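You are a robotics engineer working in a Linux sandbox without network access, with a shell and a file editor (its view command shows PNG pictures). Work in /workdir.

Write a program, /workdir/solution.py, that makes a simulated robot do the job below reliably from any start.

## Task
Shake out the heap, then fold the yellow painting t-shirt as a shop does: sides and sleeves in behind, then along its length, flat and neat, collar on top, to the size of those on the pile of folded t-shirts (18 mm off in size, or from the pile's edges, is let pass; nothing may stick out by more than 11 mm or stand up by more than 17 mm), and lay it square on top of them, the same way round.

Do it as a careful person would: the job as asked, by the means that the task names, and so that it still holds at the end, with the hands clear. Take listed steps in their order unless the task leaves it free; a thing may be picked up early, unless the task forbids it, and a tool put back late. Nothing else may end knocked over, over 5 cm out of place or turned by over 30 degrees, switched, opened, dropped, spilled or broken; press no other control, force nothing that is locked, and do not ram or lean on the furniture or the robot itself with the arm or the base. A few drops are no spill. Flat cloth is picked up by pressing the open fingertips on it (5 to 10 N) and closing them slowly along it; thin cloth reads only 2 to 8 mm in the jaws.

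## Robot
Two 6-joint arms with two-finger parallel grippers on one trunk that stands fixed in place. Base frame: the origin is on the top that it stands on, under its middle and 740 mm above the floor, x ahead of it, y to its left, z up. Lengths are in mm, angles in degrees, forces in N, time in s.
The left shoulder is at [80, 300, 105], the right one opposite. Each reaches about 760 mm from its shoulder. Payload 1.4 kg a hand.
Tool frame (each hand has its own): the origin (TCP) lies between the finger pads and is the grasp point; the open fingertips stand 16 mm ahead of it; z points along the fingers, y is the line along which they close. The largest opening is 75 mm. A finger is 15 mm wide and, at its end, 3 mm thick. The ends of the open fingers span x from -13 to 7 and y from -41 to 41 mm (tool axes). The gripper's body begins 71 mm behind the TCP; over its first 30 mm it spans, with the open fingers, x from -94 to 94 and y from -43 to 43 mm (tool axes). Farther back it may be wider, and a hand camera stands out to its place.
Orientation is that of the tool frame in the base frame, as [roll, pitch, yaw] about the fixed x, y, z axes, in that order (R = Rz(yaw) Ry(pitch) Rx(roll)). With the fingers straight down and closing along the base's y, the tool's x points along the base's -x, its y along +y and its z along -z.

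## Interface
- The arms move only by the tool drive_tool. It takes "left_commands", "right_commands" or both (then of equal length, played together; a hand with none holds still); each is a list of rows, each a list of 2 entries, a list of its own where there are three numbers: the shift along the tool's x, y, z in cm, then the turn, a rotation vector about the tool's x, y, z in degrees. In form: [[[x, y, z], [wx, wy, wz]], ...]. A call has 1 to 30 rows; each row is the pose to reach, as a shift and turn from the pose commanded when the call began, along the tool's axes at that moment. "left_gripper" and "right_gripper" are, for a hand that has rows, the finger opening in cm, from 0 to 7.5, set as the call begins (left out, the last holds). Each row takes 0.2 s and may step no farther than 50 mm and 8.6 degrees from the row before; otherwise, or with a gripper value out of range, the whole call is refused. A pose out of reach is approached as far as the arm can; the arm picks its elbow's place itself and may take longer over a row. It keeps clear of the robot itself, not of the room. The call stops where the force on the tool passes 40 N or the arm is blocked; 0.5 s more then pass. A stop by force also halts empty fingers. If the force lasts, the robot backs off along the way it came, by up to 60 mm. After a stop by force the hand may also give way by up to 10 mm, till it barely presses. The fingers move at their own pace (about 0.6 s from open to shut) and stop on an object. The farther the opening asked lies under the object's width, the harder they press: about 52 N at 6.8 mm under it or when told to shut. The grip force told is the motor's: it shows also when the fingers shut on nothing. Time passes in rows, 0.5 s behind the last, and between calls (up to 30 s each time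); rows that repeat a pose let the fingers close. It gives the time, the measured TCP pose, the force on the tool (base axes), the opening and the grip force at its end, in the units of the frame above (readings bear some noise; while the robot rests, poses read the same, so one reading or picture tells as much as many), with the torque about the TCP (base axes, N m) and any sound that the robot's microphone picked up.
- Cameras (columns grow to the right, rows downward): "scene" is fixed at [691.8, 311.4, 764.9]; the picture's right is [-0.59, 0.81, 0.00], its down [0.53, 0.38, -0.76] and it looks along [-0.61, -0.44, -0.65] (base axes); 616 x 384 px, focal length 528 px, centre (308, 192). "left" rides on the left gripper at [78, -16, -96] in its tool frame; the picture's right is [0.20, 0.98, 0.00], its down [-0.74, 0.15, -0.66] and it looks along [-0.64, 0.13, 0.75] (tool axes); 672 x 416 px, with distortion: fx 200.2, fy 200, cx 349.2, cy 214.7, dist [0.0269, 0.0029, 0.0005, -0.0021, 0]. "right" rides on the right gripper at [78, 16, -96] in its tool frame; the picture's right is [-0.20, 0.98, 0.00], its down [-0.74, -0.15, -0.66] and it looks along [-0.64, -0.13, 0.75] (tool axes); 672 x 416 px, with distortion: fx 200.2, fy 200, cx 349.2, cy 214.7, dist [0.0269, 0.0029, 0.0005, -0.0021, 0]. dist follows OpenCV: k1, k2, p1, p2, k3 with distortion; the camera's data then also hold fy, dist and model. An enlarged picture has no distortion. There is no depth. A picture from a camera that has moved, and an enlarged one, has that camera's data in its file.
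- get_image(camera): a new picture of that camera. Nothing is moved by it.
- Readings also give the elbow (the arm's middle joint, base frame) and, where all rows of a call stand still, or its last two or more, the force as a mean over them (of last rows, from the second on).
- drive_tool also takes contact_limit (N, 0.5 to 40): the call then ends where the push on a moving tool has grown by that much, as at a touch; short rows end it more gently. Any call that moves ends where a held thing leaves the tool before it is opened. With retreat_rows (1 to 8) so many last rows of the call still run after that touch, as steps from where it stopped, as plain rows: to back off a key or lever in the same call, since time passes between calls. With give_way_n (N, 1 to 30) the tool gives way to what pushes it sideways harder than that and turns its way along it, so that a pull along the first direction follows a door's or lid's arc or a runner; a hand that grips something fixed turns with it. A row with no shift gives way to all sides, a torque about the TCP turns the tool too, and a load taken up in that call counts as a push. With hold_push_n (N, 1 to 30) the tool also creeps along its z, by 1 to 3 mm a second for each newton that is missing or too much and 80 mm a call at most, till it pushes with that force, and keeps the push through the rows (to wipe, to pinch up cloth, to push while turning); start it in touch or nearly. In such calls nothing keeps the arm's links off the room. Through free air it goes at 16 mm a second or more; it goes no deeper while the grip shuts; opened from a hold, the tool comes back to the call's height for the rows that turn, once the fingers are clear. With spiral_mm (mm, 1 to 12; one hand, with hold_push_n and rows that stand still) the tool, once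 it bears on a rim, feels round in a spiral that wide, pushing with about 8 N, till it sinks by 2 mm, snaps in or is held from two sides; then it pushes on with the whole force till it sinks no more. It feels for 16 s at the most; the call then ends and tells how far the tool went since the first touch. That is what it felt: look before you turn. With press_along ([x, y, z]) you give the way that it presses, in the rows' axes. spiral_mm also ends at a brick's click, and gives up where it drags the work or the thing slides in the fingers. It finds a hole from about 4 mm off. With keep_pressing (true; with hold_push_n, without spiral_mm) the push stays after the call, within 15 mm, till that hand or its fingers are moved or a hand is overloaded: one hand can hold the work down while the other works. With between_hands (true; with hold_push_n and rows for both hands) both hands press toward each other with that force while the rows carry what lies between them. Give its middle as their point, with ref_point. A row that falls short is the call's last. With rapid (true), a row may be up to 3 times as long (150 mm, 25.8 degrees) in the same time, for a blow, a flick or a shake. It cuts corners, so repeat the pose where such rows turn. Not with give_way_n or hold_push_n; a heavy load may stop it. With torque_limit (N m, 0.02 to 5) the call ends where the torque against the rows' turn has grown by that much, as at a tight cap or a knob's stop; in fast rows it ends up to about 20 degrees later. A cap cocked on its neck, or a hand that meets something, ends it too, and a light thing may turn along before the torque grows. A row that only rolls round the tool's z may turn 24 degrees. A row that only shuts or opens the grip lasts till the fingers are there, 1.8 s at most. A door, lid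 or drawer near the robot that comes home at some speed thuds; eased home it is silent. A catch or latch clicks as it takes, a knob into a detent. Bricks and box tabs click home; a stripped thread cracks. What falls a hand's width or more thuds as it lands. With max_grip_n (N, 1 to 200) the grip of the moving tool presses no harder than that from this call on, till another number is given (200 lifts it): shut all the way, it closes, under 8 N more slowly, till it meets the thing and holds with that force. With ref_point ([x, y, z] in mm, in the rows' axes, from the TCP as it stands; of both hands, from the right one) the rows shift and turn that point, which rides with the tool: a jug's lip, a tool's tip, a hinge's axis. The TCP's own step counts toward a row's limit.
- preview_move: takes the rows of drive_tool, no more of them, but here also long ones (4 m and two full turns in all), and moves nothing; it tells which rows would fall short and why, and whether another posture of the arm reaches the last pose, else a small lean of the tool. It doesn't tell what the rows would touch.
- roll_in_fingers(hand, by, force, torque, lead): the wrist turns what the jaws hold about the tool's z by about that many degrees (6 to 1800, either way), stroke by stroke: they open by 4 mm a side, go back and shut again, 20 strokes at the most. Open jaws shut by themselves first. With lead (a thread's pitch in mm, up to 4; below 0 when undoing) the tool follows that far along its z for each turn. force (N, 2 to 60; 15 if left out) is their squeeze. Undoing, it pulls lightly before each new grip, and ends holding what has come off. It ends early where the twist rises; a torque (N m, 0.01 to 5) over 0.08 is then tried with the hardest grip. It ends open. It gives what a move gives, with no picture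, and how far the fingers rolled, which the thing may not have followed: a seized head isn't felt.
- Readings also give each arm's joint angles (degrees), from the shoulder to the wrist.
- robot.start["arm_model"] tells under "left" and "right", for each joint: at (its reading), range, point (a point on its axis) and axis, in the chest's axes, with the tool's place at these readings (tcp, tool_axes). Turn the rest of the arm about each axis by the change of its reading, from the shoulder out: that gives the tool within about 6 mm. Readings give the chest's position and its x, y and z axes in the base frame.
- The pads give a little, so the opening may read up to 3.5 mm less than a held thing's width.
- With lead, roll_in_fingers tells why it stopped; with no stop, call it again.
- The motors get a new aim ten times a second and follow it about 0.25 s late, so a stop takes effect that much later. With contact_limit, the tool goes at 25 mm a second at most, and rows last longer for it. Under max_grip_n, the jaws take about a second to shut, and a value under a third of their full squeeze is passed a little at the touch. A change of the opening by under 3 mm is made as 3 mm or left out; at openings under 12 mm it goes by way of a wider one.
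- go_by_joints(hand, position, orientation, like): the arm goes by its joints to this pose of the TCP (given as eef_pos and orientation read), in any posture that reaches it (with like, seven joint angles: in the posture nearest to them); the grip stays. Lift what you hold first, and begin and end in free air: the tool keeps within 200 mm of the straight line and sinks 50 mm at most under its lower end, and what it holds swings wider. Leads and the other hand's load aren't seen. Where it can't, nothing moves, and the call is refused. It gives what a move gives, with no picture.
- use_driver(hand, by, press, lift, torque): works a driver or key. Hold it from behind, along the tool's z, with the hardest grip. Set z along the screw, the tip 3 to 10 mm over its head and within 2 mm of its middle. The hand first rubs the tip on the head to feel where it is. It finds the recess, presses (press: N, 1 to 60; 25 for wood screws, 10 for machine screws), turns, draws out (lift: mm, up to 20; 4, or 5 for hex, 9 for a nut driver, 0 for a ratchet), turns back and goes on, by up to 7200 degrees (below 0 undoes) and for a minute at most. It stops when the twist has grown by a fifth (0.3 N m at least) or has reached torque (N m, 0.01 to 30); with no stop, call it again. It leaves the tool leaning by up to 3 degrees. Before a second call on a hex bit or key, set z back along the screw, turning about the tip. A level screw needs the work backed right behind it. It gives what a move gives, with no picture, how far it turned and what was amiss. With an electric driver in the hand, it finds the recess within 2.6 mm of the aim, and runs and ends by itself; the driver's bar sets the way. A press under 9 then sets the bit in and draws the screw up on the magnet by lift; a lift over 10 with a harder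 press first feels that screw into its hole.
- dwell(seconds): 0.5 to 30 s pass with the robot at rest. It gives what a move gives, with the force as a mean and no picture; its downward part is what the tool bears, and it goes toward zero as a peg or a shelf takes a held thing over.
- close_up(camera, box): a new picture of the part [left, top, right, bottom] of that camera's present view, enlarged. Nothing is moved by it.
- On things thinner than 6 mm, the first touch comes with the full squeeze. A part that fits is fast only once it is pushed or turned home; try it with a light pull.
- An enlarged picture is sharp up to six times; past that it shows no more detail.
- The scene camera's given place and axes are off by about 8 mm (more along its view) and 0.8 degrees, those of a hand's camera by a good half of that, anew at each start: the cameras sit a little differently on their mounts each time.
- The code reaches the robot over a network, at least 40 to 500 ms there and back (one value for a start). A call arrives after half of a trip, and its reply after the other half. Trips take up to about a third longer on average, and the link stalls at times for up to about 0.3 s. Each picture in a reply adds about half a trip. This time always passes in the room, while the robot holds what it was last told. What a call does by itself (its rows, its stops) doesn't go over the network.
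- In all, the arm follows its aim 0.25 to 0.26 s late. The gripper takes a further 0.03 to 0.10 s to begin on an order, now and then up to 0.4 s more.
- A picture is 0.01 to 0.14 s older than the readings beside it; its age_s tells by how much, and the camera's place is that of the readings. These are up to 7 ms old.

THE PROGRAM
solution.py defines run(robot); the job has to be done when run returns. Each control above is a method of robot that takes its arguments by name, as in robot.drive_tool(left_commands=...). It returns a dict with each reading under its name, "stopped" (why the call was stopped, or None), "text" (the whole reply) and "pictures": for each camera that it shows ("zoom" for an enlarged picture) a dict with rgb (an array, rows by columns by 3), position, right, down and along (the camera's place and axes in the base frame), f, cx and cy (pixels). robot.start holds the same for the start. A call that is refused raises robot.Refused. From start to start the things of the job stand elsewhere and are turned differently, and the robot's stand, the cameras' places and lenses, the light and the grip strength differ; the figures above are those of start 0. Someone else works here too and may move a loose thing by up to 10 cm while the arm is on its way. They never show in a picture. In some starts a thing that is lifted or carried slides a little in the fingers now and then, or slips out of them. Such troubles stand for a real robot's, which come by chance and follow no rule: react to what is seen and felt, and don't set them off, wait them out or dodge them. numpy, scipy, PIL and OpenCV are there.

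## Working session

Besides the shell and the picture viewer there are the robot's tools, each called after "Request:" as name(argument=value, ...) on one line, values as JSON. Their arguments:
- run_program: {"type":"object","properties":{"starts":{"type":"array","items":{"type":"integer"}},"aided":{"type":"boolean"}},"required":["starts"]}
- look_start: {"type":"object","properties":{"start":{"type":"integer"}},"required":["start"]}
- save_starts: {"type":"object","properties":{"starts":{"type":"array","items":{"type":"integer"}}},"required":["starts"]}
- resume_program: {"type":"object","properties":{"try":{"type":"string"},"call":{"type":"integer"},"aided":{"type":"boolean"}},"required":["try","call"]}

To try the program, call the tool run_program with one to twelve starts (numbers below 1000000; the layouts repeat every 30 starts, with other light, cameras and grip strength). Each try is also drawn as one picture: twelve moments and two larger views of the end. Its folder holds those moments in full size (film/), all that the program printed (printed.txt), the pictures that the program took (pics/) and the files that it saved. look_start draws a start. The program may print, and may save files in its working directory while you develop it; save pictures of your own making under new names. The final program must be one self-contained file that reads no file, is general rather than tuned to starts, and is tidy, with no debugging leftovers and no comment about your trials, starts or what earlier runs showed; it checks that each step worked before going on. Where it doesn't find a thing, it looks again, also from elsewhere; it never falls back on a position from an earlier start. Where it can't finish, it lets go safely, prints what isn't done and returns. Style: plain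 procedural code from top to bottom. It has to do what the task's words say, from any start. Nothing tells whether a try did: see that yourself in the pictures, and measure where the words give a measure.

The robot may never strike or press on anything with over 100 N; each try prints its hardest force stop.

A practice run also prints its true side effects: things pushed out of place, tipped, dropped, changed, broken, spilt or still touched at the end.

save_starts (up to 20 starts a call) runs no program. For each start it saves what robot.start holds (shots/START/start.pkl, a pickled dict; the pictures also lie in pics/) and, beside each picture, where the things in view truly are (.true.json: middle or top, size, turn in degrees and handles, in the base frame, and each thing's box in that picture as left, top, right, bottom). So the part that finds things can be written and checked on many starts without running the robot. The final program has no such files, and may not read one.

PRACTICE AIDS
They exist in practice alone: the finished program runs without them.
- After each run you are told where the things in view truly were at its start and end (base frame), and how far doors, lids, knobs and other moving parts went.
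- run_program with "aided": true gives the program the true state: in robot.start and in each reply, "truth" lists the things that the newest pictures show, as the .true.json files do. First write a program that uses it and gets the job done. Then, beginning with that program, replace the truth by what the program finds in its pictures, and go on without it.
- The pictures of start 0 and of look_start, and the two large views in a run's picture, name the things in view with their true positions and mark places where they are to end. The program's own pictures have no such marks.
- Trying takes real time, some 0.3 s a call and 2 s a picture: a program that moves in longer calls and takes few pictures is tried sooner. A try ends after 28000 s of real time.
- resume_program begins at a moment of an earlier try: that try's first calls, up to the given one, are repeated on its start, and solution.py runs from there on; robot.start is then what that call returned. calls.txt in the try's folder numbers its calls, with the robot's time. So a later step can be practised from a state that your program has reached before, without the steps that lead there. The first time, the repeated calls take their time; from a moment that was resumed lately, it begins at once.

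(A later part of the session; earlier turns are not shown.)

View /workdir/view/a.png

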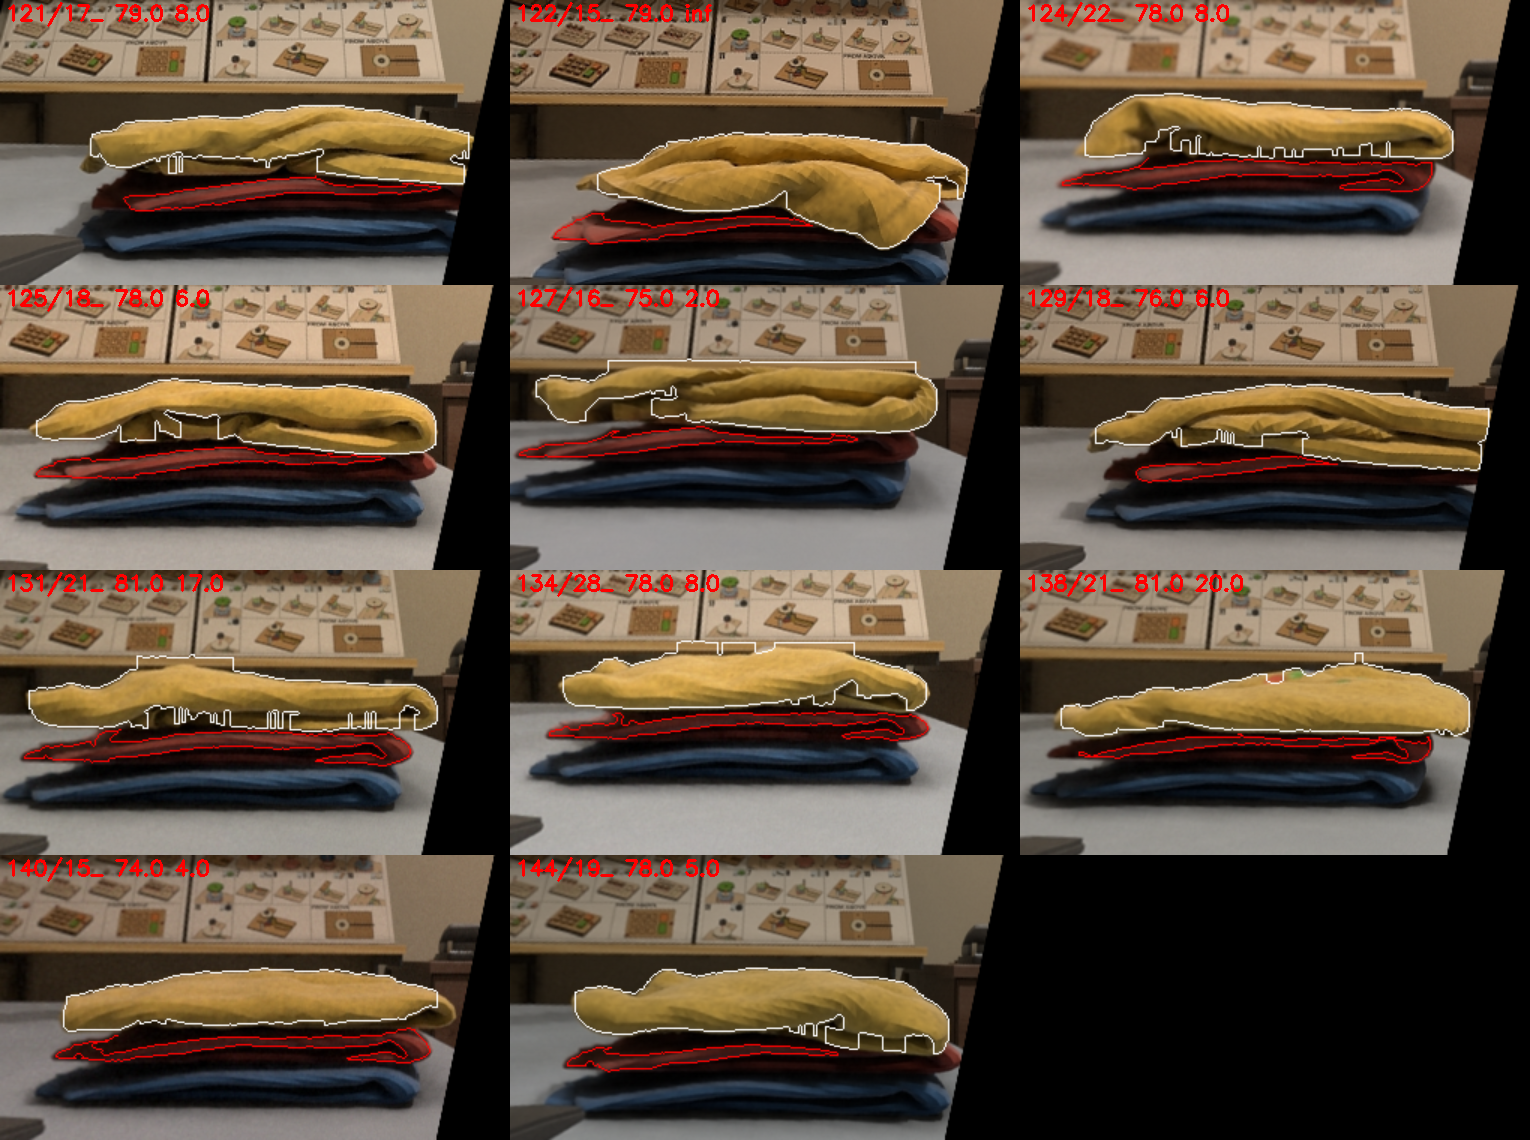

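```bash
cd /workdir; cat tools/dry.py; f=$(ls -t /tmp/*/log.txt /tmp/*/*/log.txt 2>/dev/null | head -1); echo $f; grep -vE "^(look|over|press|shut|pat|carry|off|open|arc|REG|side|aside|pile|calib)" $f | cut -c1-170 | head -70
```

```text
"""dry run of the whole job with recorded or drawn pictures"""
import sys,os,pickle,numpy as np,cv2,glob
sys.path.insert(0,'/workdir/tools');import fake
n=sys.argv[1];os.makedirs(f'/tmp/f_start{n}',exist_ok=True);os.chdir(f'/tmp/f_start{n}');os.system('rm -f *')
M=fake.load();F=fake.Fake(M,int(n)%30);M.S['dry']=1
def L(f):
    d=pickle.load(open('/workdir/runs/'+f+'.pkl','rb'));return (d[3],None) if 'st_' in f else (d[0],d[2])
G=lambda p:[f.split('runs/')[1][:-4] for f in sorted(glob.glob('/workdir/runs/'+p))]
seq=(sys.argv[2:] and sum([G(a) for a in sys.argv[2:]],[]) or [])+G('021_start29/0[1-6]*.pkl')+['021_start29/06_body','021_start29/06_body','021_start29/07_st_sides','021_start29/09_st_length']
state=dict(k=0);c,ang=pickle.load(open('/tmp/piles.pkl','rb'))[int(n)%30]
p0,R0=np.array(F.start['left_eef_pos']),M.Rot.from_euler('xyz',F.start['left_orientation'],degrees=True).as_matrix()
def photo(h):
    q=M.joints(h)
    for Q in (M.OVERVIEW,M.CLOSE):
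        if np.abs(q-Q[h]).max()<5 and np.abs(M.joints('right')-Q['right']).max()<5:
            k=state['k'];state['k']+=h=='right';pics,held=L(seq[min(k,len(seq)-1)])
            if held: M.S['held']=held
            if h=='left': M.log('## picture',seq[min(k,len(seq)-1)])
            return pics[h=='right']
    pic=M.prepare(h,F.start['pictures'][h]);p,R=M.pose(h)
    pic=dict(pic,position=p+R@R0.T@(pic['position']-p0),axes=R@R0.T@pic['axes'],rgb=np.full((416,672,3),150,np.uint8))
    if h=='left':
        yellow=M.S.get('dragged')
        t=np.linspace(-1,1,20);e=np.vstack([np.c_[t,0*t+1],np.c_[0*t+1,-t],np.c_[-t,0*t-1],np.c_[0*t-1,t]])*([107.5,122] if not yellow else [114,117])
        u,v=M.project(pic,np.c_[c+e@[M.way(ang+90),M.way(ang)],np.full(80,57 if yellow else 32)])
        cv2.fillPoly(pic['rgb'],[np.int32(np.round(np.c_[u,v]))],(220,170,60) if yellow else (190,70,60))
    return pic
M.photo=photo
d=M.carry
def drag(*a): r=d(*a);M.S['dragged']=1;return r
M.carry=drag
so=M.spread_out
def spread(g,*a):
    r=so(g,*a);k=seq[min(state['k'],len(seq)-1)].split('_')[-1];return k if k in('in','out') else 'out' if k=='side' else r
M.spread_out=spread
M.run(F);print(n,'clock',F.r['clock'],c,ang)
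/tmp/f_start86/log.txt
PILE [390. 432.] 8.9 [217.2 245.6] true ([390.0, 431.0, 31.0], 9.0)
PILE [390. 431.] 9.0 [216.4 245.4] true ([390.0, 431.0, 31.0], 9.0)
## picture 021_start29/01_heap
VIEW 3 heap area 0.16 t 19.6
   T [[250, 142, 2], [268, 66, 1], [147, 44, 1], [318, 122, 3]] [192, -30, 2] 0.17 128.0
up t=30.6/1 | l [ 313 -176  507] e[0 0 0]/0 tilt94 F[-2  0 -1] o4.0 g0 c150 
shake t=33.0/1 c150 
lay t=36.8/1 | l [320 160  26] e[0 0 0]/0 tilt0 F[-2  0 -1] o4.0 g0 c431 
## picture 021_start29/02_one
VIEW 4 one area 0.33 t 41.60000000000001
   T [[250, 142, 2], [268, 66, 1], [147, 44, 1], [318, 122, 3]] [192, -30, 2] 0.17 128.0
grips 0.08 {'left': ([306, 166], -59), 'right': ([215, -77], 14)}
lift t=48.8/1 | l [306 167  76] e[0 0 0]/0 tilt1 F[-2  0 -1] o4.0 g0 | r [215 -77  76] e[0 0 0]/0 tilt1 F[0 0 0] o4.0 g0 c63 
up t=51.4/1 | l [370 102 391] e[0 0 0]/0 tilt46 F[-2  0 -1] o4.0 g0 | r [ 370 -150  391] e[0 0 0]/0 tilt47 F[0 0 0] o4.0 g0 c134 
stretch t=52.6/1 | l [370 129 391] e[0 0 0]/0 tilt46 F[-2  0 -1] o4.0 g0 | r [ 369 -178  391] e[0 0 0]/0 tilt47 F[0 0 0] o4.0 g0 c178 
stretch t=53.8/1 | l [369 148 391] e[0 8 0]/0 tilt47 F[-2  0 -1] o4.0 g0 | r [ 369 -205  391] e[0 0 0]/0 tilt46 F[0 0 0] o4.0 g0 c222 
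stretch t=55.0/1 | l [369 176 391] e[0 8 0]/0 tilt47 F[-2  0 -1] o4.0 g0 | r [ 369 -224  391] e[ 0 -8  0]/0 tilt46 F[0 0 0] o4.0 g0 c265 
half 200 out 0
high t=56.2/1 | l [367 196 448] e[0 8 0]/0 tilt58 F[-2  0 -1] o4.0 g0 | r [ 367 -204  449] e[0 0 0]/0 tilt57 F[0 0 0] o4.0 g0 c267 
shake t=58.6/1 c267 
lay t=62.4/1 | l [485 200  38] e[0 0 0]/0 tilt0 F[-2  0 -1] o4.0 g0 | r [ 485 -200   38] e[0 0 0]/0 tilt1 F[0 0 0] o4.0 g0 c215 
down t=63.4/1 | l [502 200  24] e[0 0 0]/0 tilt0 F[-2  0 -1] o4.0 g0 | r [ 502 -200   24] e[0 0 0]/0 tilt2 F[0 0 0] o4.0 g0 c215 
## picture 021_start29/03_out
VIEW 5 corners area 0.47 t 69.00000000000003
   T [[250, 142, 2], [268, 66, 1], [147, 44, 1], [318, 122, 3]] [192, -30, 2] 0.17 128.0
grips 0.1 {'left': ([288, -198], 25), 'right': ([491, -303], 122)}
first t=71.8/2 | r [ 490 -311   89] e[0 0 0]/0 tilt30 F[0 0 0] o36.0 g0 c431 
lift t=78.6/2 | l [ 286 -192   75] e[0 0 0]/0 tilt24 F[-2  0 -1] o4.0 g0 | r [ 490 -311   74] e[0 0 0]/0 tilt30 F[0 0 0] o4.0 g0 c54 
up t=82.2/2 | l [370  86 390] e[0 0 0]/0 tilt49 F[-2  0 -1] o4.0 g0 | r [ 369 -135  390] e[0 0 0]/0 tilt50 F[0 0 0] o4.0 g0 c155 
stretch t=83.4/2 | l [370 114 390] e[0 0 0]/0 tilt48 F[-2  0 -1] o4.0 g0 | r [ 369 -162  390] e[0 0 0]/0 tilt50 F[0 0 0] o4.0 g0 c199 
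stretch t=84.6/2 | l [369 133 390] e[0 8 0]/0 tilt48 F[-2  0 -1] o4.0 g0 | r [ 369 -189  390] e[0 0 0]/0 tilt50 F[0 0 0] o4.0 g0 c242 
stretch t=85.8/2 | l [369 160 391] e[0 8 0]/0 tilt47 F[-2  0 -1] o4.0 g0 | r [ 368 -208  390] e[ 0 -8  0]/0 tilt50 F[0 0 0] o4.0 g0 c284 
half 184 out 0
high t=87.0/2 | l [367 181 448] e[0 8 0]/0 tilt58 F[-2  0 -1] o4.0 g0 | r [ 367 -189  447] e[0 0 0]/0 tilt62 F[0 0 0] o4.0 g0 c291 
shake t=89.4/2 c291 
lay t=93.2/2 | l [485 184  38] e[0 0 0]/0 tilt0 F[-2  0 -1] o4.0 g0 | r [ 485 -184   38] e[0 0 0]/0 tilt1 F[0 0 0] o4.0 g0 c207 
down t=94.2/2 | l [502 184  24] e[0 0 0]/0 tilt0 F[-2  0 -1] o4.0 g0 | r [ 502 -184   24] e[0 0 0]/0 tilt2 F[0 0 0] o4.0 g0 c208 
## picture 021_start29/04_out
VIEW 6 corners area 0.55 t 99.80000000000004
   T [[250, 142, 2], [268, 66, 1], [147, 44, 1], [318, 122, 3]] [192, -30, 2] 0.17 128.0
grips 0.96 {'left': ([282, 159], -2), 'right': ([257, -146], -2)}
lift t=107.0/3 | l [283 159  76] e[0 0 0]/0 tilt1 F[-2  0 -1] o4.0 g0 | r [ 257 -147   76] e[0 0 0]/0 tilt1 F[0 0 0] o4.0 g0 c81 
up t=109.4/4 | l [370 125 390] e[0 0 0]/0 tilt48 F[-2  0 -1] o4.0 g0 | r [ 369 -173  391] e[0 0 0]/0 tilt47 F[0 0 0] o4.0 g0 c170 
stretch t=110.6/4 | l [369 136 390] e[0 8 0]/0 tilt48 F[-2  0 -1] o4.0 g0 | r [ 369 -192  391] e[0 0 0]/0 tilt46 F[0 0 0] o4.0 g0 c201 
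stretch t=111.8/4 | l [369 155 390] e[0 8 0]/0 tilt47 F[-2  0 -1] o4.0 g0 | r [ 369 -212  391] e[0 0 0]/0 tilt46 F[0 0 0] o4.0 g0 c232 
stretch t=113.0/4 | l [369 183 391] e[0 8 0]/0 tilt47 F[-2  0 -1] o4.0 g0 | r [ 369 -231  391] e[ 0 -8  0]/0 tilt46 F[0 0 0] o4.0 g0 c275 
half 207 out 0
high t=114.2/4 | l [367 203 448] e[0 8 0]/0 tilt57 F[-2  0 -1] o4.0 g0 | r [ 367 -211  449] e[0 0 0]/0 tilt57 F[0 0 0] o4.0 g0 c276 
shake t=116.6/4 c276 
lay t=120.2/4 | l [485 207  38] e[0 0 0]/0 tilt0 F[-2  0 -1] o4.0 g0 | r [ 485 -207   38] e[0 0 0]/0 tilt1 F[0 0 0] o4.0 g0 c218 
down t=121.2/4 | l [502 207  24] e[0 0 0]/0 tilt0 F[-2  0 -1] o4.0 g0 | r [ 502 -207   24] e[0 0 0]/0 tilt2 F[0 0 0] o4.0 g0 c218 
## picture 021_start29/05_in
VIEW 7 in area 0.93 t 126.80000000000007
   T [[250, 142, 2], [268, 66, 1], [147, 44, 1], [318, 122, 3]] [192, -30, 2] 0.17 128.0
paint 0.0
flaws [164 167 172 173] [70 84] x0 123 457 0.2 3 [ 0.8 -0.4  0.   0.  -0.6  0.2  0.3]
flip left out 168 at 45 fold 103 bite 6
flip right out 162 at 45 fold 106 bite 6
slide t=159.8/4 | l [132 -48  18] e[0 0 0]/0 tilt0 F[-2  0 -1] o24.0 g0 c97 
## picture 021_start29/06_body
VIEW 8 body area 0.77 t 164.40000000000006
   T [[250, 142, 2], [268, 66, 1], [147, 44, 1], [318, 122, 3]] [192, -30, 2] 0.17 128.0
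body [ 83 -38] 0 len 476 [[106, 107, 109, 115, 119, 124, 131], [109, 111, 113, 113, 113, 115, 126]] []
flip left out 240 at 335 fold 108 bite 6
## picture 021_start29/06_body
VIEW 9 sleeve area 0.76 t 180.00000000000006
   T [[250, 142, 2], [268, 66, 1], [147, 44, 1], [318, 122, 3]] [192, -30, 2] 0.17 128.0
flip left out 238 at 336 fold 108 bite 6
## picture 021_start29/06_body
VIEW 10 sleeve area 0.76 t 195.60000000000005
```

```bash
cd /workdir; grep -E "^(PACKET|STRIP|length|FIT|RESULT|ONPILE|   flap|Trace|END|.*Error)" /tmp/f_start86/log.txt | cut -c1-170 | head -20; grep -E "^side" /tmp/f_start86/log.txt | head -5
```

```text
STRIP [418 -32] 2 [214 265] [ 11. 207.]
length 467 top 233 held 438 skew 0 end 285 lower 0 -0.5
PACKET [346 -30] -1 [228 235] [10.  9.] 876.0
   flap 4.0
ONPILE laid [[-1, -12], [0, -12], [2, -12], [0, -12]] size [232 236] off [1 0] -1.1 out [3. 2.]
ONPILE patted [[-1, -12], [0, -12], [2, -12], [0, -12]] size [232 236] off [1 0] -1.1 out [3. 2.]
FIT edges [  2.  -1. -13. -12.] size [ 11. -15.] out [3. 2.] up 0
RESULT 0.8148358395718134 347.4000000000003
ONPILE patted [[-1, -12], [0, -12], [2, -12], [0, -12]] size [232 236] off [1 0] -1.1 out [3. 2.]
END the t-shirt is not yet folded and on the pile 695.8000000000021 22:26:48
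side t=341.2/7 | r [352 136 200] e[0 0 0]/0 tilt86 F[0 0 0] o75.0 g0 c247 
side t=343.0/7 | r [352 136 100] e[0 0 0]/0 tilt86 F[0 0 0] o75.0 g0 c247 
side t=344.4/7 | r [352  96 200] e[0 0 0]/0 tilt85 F[0 0 0] o75.0 g0 c281 
```

```bash
cd /workdir; mkdir -p /tmp/tools_034; cp tools/*.py /tmp/tools_034/
```

```text
(no output)
```

Request:
run_program(starts=[150,153,156,158,160,162,163,165,166,167,169,172], aided=true)

```text
start 150: the program ran to its end; ended at 733 s after 447 calls; force stops 0; side effects: none; picture: runs/034_start150/film.png
truly, at the start (base frame, mm): yellow painting t-shirt middle [245.0, 61.0, 35.0], its own corners (two of the hem, then the upper outer ends) [[250.0, 142.0, 2.0], [268.0, 66.0, 1.0], [147.0, 44.0, 1.0], [318.0, 122.0, 3.0]], the middle of its top edge [192.0, -30.0, 2.0], 17% lying open; folded red t-shirt middle [357.0, 412.0, 31.0], turned 97.0 degrees; folded blue t-shirt middle [345.0, 401.0, 10.0], turned 95.0 degrees
truly, at the end (base frame, mm): yellow painting t-shirt middle [414.0, 4.0, 6.0], its own corners (two of the hem, then the upper outer ends) [[196.0, -167.0, 2.0], [194.0, 171.0, 6.0], [500.0, 222.0, 6.0], [485.0, -253.0, 1.0]], the middle of its top edge [576.0, 4.0, -20.0], 80% lying open
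Not done: the t-shirt is not yet folded and on the pile.

start 153: the program ran to its end; ended at 734 s after 412 calls; force stops 2, the hardest at 40 N; side effects: none; picture: runs/034_start153/film.png
truly, at the start (base frame, mm): yellow painting t-shirt middle [225.0, 79.0, 35.0], its own corners (two of the hem, then the upper outer ends) [[220.0, -2.0, 2.0], [202.0, 74.0, 1.0], [323.0, 96.0, 1.0], [152.0, 18.0, 3.0]], the middle of its top edge [278.0, 170.0, 2.0], 17% lying open; folded red t-shirt middle [324.0, 383.0, 31.0], turned 83.0 degrees; folded blue t-shirt middle [315.0, 387.0, 10.0], turned 80.0 degrees
truly, at the end (base frame, mm): yellow painting t-shirt middle [337.0, 383.0, 54.0], its own corners (two of the hem, then the upper outer ends) [[267.0, 385.0, 52.0], [272.0, 439.0, 49.0], [323.0, 430.0, 47.0], [293.0, 336.0, 52.0]], the middle of its top edge [219.0, 389.0, 48.0], 27% lying open; folded red t-shirt middle [326.0, 380.0, 31.0], turned 82.0 degrees
Done: the t-shirt lies folded on the pile.

start 156: the program ran to its end; ended at 705 s after 377 calls; force stops 0; side effects: none; picture: runs/034_start156/film.png
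truly, at the start (base frame, mm): yellow painting t-shirt middle [225.0, 79.0, 35.0], its own corners (two of the hem, then the upper outer ends) [[220.0, -2.0, 2.0], [202.0, 74.0, 1.0], [323.0, 96.0, 1.0], [152.0, 18.0, 3.0]], the middle of its top edge [278.0, 170.0, 2.0], 17% lying open; folded red t-shirt middle [323.0, 410.0, 31.0], turned 82.0 degrees; folded blue t-shirt middle [314.0, 414.0, 10.0], turned 79.0 degrees
truly, at the end (base frame, mm): yellow painting t-shirt middle [383.0, 3.0, 10.0], its own corners (two of the hem, then the upper outer ends) [[371.0, -234.0, 2.0], [375.0, -125.0, 30.0], [494.0, 239.0, 8.0], [277.0, -89.0, 3.0]], the middle of its top edge [326.0, 142.0, 5.0], 61% lying open
Not done: the t-shirt is not yet folded and on the pile.

start 158: the program ran to its end; ended at 686 s after 395 calls; force stops 0; side effects: none; picture: runs/034_start158/film.png
truly, at the start (base frame, mm): yellow painting t-shirt middle [225.0, 79.0, 35.0], its own corners (two of the hem, then the upper outer ends) [[220.0, -2.0, 2.0], [202.0, 74.0, 1.0], [323.0, 96.0, 1.0], [152.0, 18.0, 3.0]], the middle of its top edge [278.0, 170.0, 2.0], 17% lying open; folded red t-shirt middle [331.0, 463.0, 31.0], turned 91.0 degrees; folded blue t-shirt middle [322.0, 458.0, 10.0], turned 89.0 degrees
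truly, at the end (base frame, mm): yellow painting t-shirt middle [428.0, -9.0, 7.0], its own corners (two of the hem, then the upper outer ends) [[221.0, -175.0, 10.0], [243.0, 155.0, 8.0], [507.0, 247.0, 2.0], [488.0, -255.0, 1.0]], the middle of its top edge [580.0, -7.0, -22.0], 72% lying open
Not done: the t-shirt is not yet folded and on the pile.

start 160: the program ran to its end; ended at 688 s after 413 calls; force stops 0; side effects: none; picture: runs/034_start160/film.png
truly, at the start (base frame, mm): yellow painting t-shirt middle [245.0, 61.0, 35.0], its own corners (two of the hem, then the upper outer ends) [[250.0, 142.0, 2.0], [268.0, 66.0, 1.0], [147.0, 44.0, 1.0], [318.0, 122.0, 3.0]], the middle of its top edge [192.0, -30.0, 2.0], 17% lying open; folded red t-shirt middle [310.0, 400.0, 31.0], turned 100.0 degrees; folded blue t-shirt middle [298.0, 388.0, 10.0], turned 97.0 degrees
truly, at the end (base frame, mm): yellow painting t-shirt middle [356.0, -104.0, 8.0], its own corners (two of the hem, then the upper outer ends) [[517.0, 96.0, 8.0], [243.0, 142.0, 2.0], [275.0, -169.0, 1.0], [472.0, -276.0, 8.0]], the middle of its top edge [334.0, -223.0, 5.0], 70% lying open
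Not done: the t-shirt is not yet folded and on the pile.

start 162: the program ran to its end; ended at 448 s after 290 calls; force stops 0; side effects: none; picture: runs/034_start162/film.png
truly, at the start (base frame, mm): yellow painting t-shirt middle [245.0, 61.0, 35.0], its own corners (two of the hem, then the upper outer ends) [[250.0, 142.0, 2.0], [268.0, 66.0, 1.0], [147.0, 44.0, 1.0], [318.0, 122.0, 3.0]], the middle of its top edge [192.0, -30.0, 2.0], 17% lying open; folded red t-shirt middle [330.0, 361.0, 31.0], turned 79.0 degrees; folded blue t-shirt middle [321.0, 365.0, 10.0], turned 76.0 degrees
truly, at the end (base frame, mm): yellow painting t-shirt middle [345.0, 363.0, 54.0], its own corners (two of the hem, then the upper outer ends) [[292.0, 317.0, 61.0], [300.0, 425.0, 52.0], [298.0, 439.0, 54.0], [323.0, 334.0, 53.0]], the middle of its top edge [237.0, 373.0, 43.0], 29% lying open; folded red t-shirt middle [328.0, 361.0, 31.0], turned 79.0 degrees
Done: the t-shirt lies folded on the pile.

start 163: the program ran to its end; ended at 820 s after 521 calls; force stops 0; side effects: none; picture: runs/034_start163/film.png
truly, at the start (base frame, mm): yellow painting t-shirt middle [225.0, 79.0, 35.0], its own corners (two of the hem, then the upper outer ends) [[220.0, -2.0, 2.0], [202.0, 74.0, 1.0], [323.0, 96.0, 1.0], [152.0, 18.0, 3.0]], the middle of its top edge [278.0, 170.0, 2.0], 17% lying open; folded red t-shirt middle [368.0, 339.0, 31.0], turned 77.0 degrees; folded blue t-shirt middle [358.0, 341.0, 10.0], turned 75.0 degrees
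truly, at the end (base frame, mm): yellow painting t-shirt middle [389.0, 338.0, 51.0], its own corners (two of the hem, then the upper outer ends) [[338.0, 291.0, 43.0], [356.0, 449.0, 55.0], [385.0, 355.0, 42.0], [380.0, 279.0, 54.0]], the middle of its top edge [254.0, 355.0, 43.0], 33% lying open; folded red t-shirt middle [367.0, 339.0, 31.0], turned 77.0 degrees
Not done: the t-shirt lies on the pile, but not as neat and square as asked.

start 165: the program ran to its end; ended at 941 s after 500 calls; force stops 0; side effects: none; picture: runs/034_start165/film.png
truly, at the start (base frame, mm): yellow painting t-shirt middle [225.0, 79.0, 35.0], its own corners (two of the hem, then the upper outer ends) [[220.0, -2.0, 2.0], [202.0, 74.0, 1.0], [323.0, 96.0, 1.0], [152.0, 18.0, 3.0]], the middle of its top edge [278.0, 170.0, 2.0], 17% lying open; folded red t-shirt middle [329.0, 342.0, 31.0], turned 117.0 degrees; folded blue t-shirt middle [322.0, 334.0, 10.0], turned 114.0 degrees
truly, at the end (base frame, mm): yellow painting t-shirt middle [329.0, 344.0, 53.0], its own corners (two of the hem, then the upper outer ends) [[289.0, 270.0, 47.0], [259.0, 353.0, 55.0], [266.0, 378.0, 51.0], [307.0, 271.0, 54.0]], the middle of its top edge [233.0, 320.0, 43.0], 30% lying open; folded red t-shirt middle [324.0, 338.0, 31.0], turned 115.0 degrees; folded blue t-shirt middle [317.0, 330.0, 10.0], turned 112.0 degrees
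Not done: the t-shirt lies on the pile, but not as neat and square as asked.

start 166: the program ran to its end; ended at 603 s after 355 calls; force stops 0; side effects: none; picture: runs/034_start166/film.png
truly, at the start (base frame, mm): yellow painting t-shirt middle [245.0, 61.0, 35.0], its own corners (two of the hem, then the upper outer ends) [[250.0, 142.0, 2.0], [268.0, 66.0, 1.0], [147.0, 44.0, 1.0], [318.0, 122.0, 3.0]], the middle of its top edge [192.0, -30.0, 2.0], 17% lying open; folded red t-shirt middle [325.0, 445.0, 31.0], turned 74.0 degrees; folded blue t-shirt middle [316.0, 446.0, 10.0], turned 71.0 degrees
truly, at the end (base frame, mm): yellow painting t-shirt middle [340.0, 439.0, 53.0], its own corners (two of the hem, then the upper outer ends) [[290.0, 336.0, 42.0], [323.0, 526.0, 61.0], [323.0, 459.0, 50.0], [301.0, 401.0, 52.0]], the middle of its top edge [233.0, 475.0, 43.0], 30% lying open
Done: the t-shirt lies folded on the pile.

start 167: the program ran to its end; ended at 689 s after 442 calls; force stops 0; side effects: none; picture: runs/034_start167/film.png
truly, at the start (base frame, mm): yellow painting t-shirt middle [225.0, 79.0, 35.0], its own corners (two of the hem, then the upper outer ends) [[220.0, -2.0, 2.0], [202.0, 74.0, 1.0], [323.0, 96.0, 1.0], [152.0, 18.0, 3.0]], the middle of its top edge [278.0, 170.0, 2.0], 17% lying open; folded red t-shirt middle [357.0, 429.0, 31.0], turned 94.0 degrees; folded blue t-shirt middle [345.0, 421.0, 10.0], turned 92.0 degrees
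truly, at the end (base frame, mm): yellow painting t-shirt middle [431.0, 5.0, 13.0], its own corners (two of the hem, then the upper outer ends) [[441.0, -105.0, 38.0], [500.0, -224.0, 17.0], [252.0, -103.0, 2.0], [491.0, 237.0, 6.0]], the middle of its top edge [325.0, 146.0, 2.0], 52% lying open
Not done: the t-shirt is not yet folded and on the pile.

start 169: the program ran to its end; ended at 710 s after 447 calls; force stops 0; side effects: none; picture: runs/034_start169/film.png
truly, at the start (base frame, mm): yellow painting t-shirt middle [245.0, 61.0, 35.0], its own corners (two of the hem, then the upper outer ends) [[250.0, 142.0, 2.0], [268.0, 66.0, 1.0], [147.0, 44.0, 1.0], [318.0, 122.0, 3.0]], the middle of its top edge [192.0, -30.0, 2.0], 17% lying open; folded red t-shirt middle [339.0, 429.0, 31.0], turned 84.0 degrees; folded blue t-shirt middle [329.0, 431.0, 10.0], turned 82.0 degrees
truly, at the end (base frame, mm): yellow painting t-shirt middle [416.0, -12.0, 6.0], its own corners (two of the hem, then the upper outer ends) [[196.0, -146.0, 2.0], [223.0, 180.0, 12.0], [509.0, 238.0, 11.0], [519.0, -213.0, 11.0]], the middle of its top edge [570.0, -34.0, -17.0], 75% lying open
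Not done: the t-shirt is not yet folded and on the pile.

start 172: the program ran to its end; ended at 769 s after 439 calls; force stops 0; side effects: none; picture: runs/034_start172/film.png
truly, at the start (base frame, mm): yellow painting t-shirt middle [225.0, 79.0, 35.0], its own corners (two of the hem, then the upper outer ends) [[220.0, -2.0, 2.0], [202.0, 74.0, 1.0], [323.0, 96.0, 1.0], [152.0, 18.0, 3.0]], the middle of its top edge [278.0, 170.0, 2.0], 17% lying open; folded red t-shirt middle [334.0, 450.0, 31.0], turned 69.0 degrees; folded blue t-shirt middle [324.0, 448.0, 10.0], turned 67.0 degrees
truly, at the end (base frame, mm): yellow painting t-shirt middle [348.0, 447.0, 53.0], its own corners (two of the hem, then the upper outer ends) [[253.0, 441.0, 50.0], [293.0, 488.0, 53.0], [332.0, 530.0, 54.0], [299.0, 397.0, 53.0]], the middle of its top edge [235.0, 489.0, 43.0], 28% lying open
Done: the t-shirt lies folded on the pile.
```

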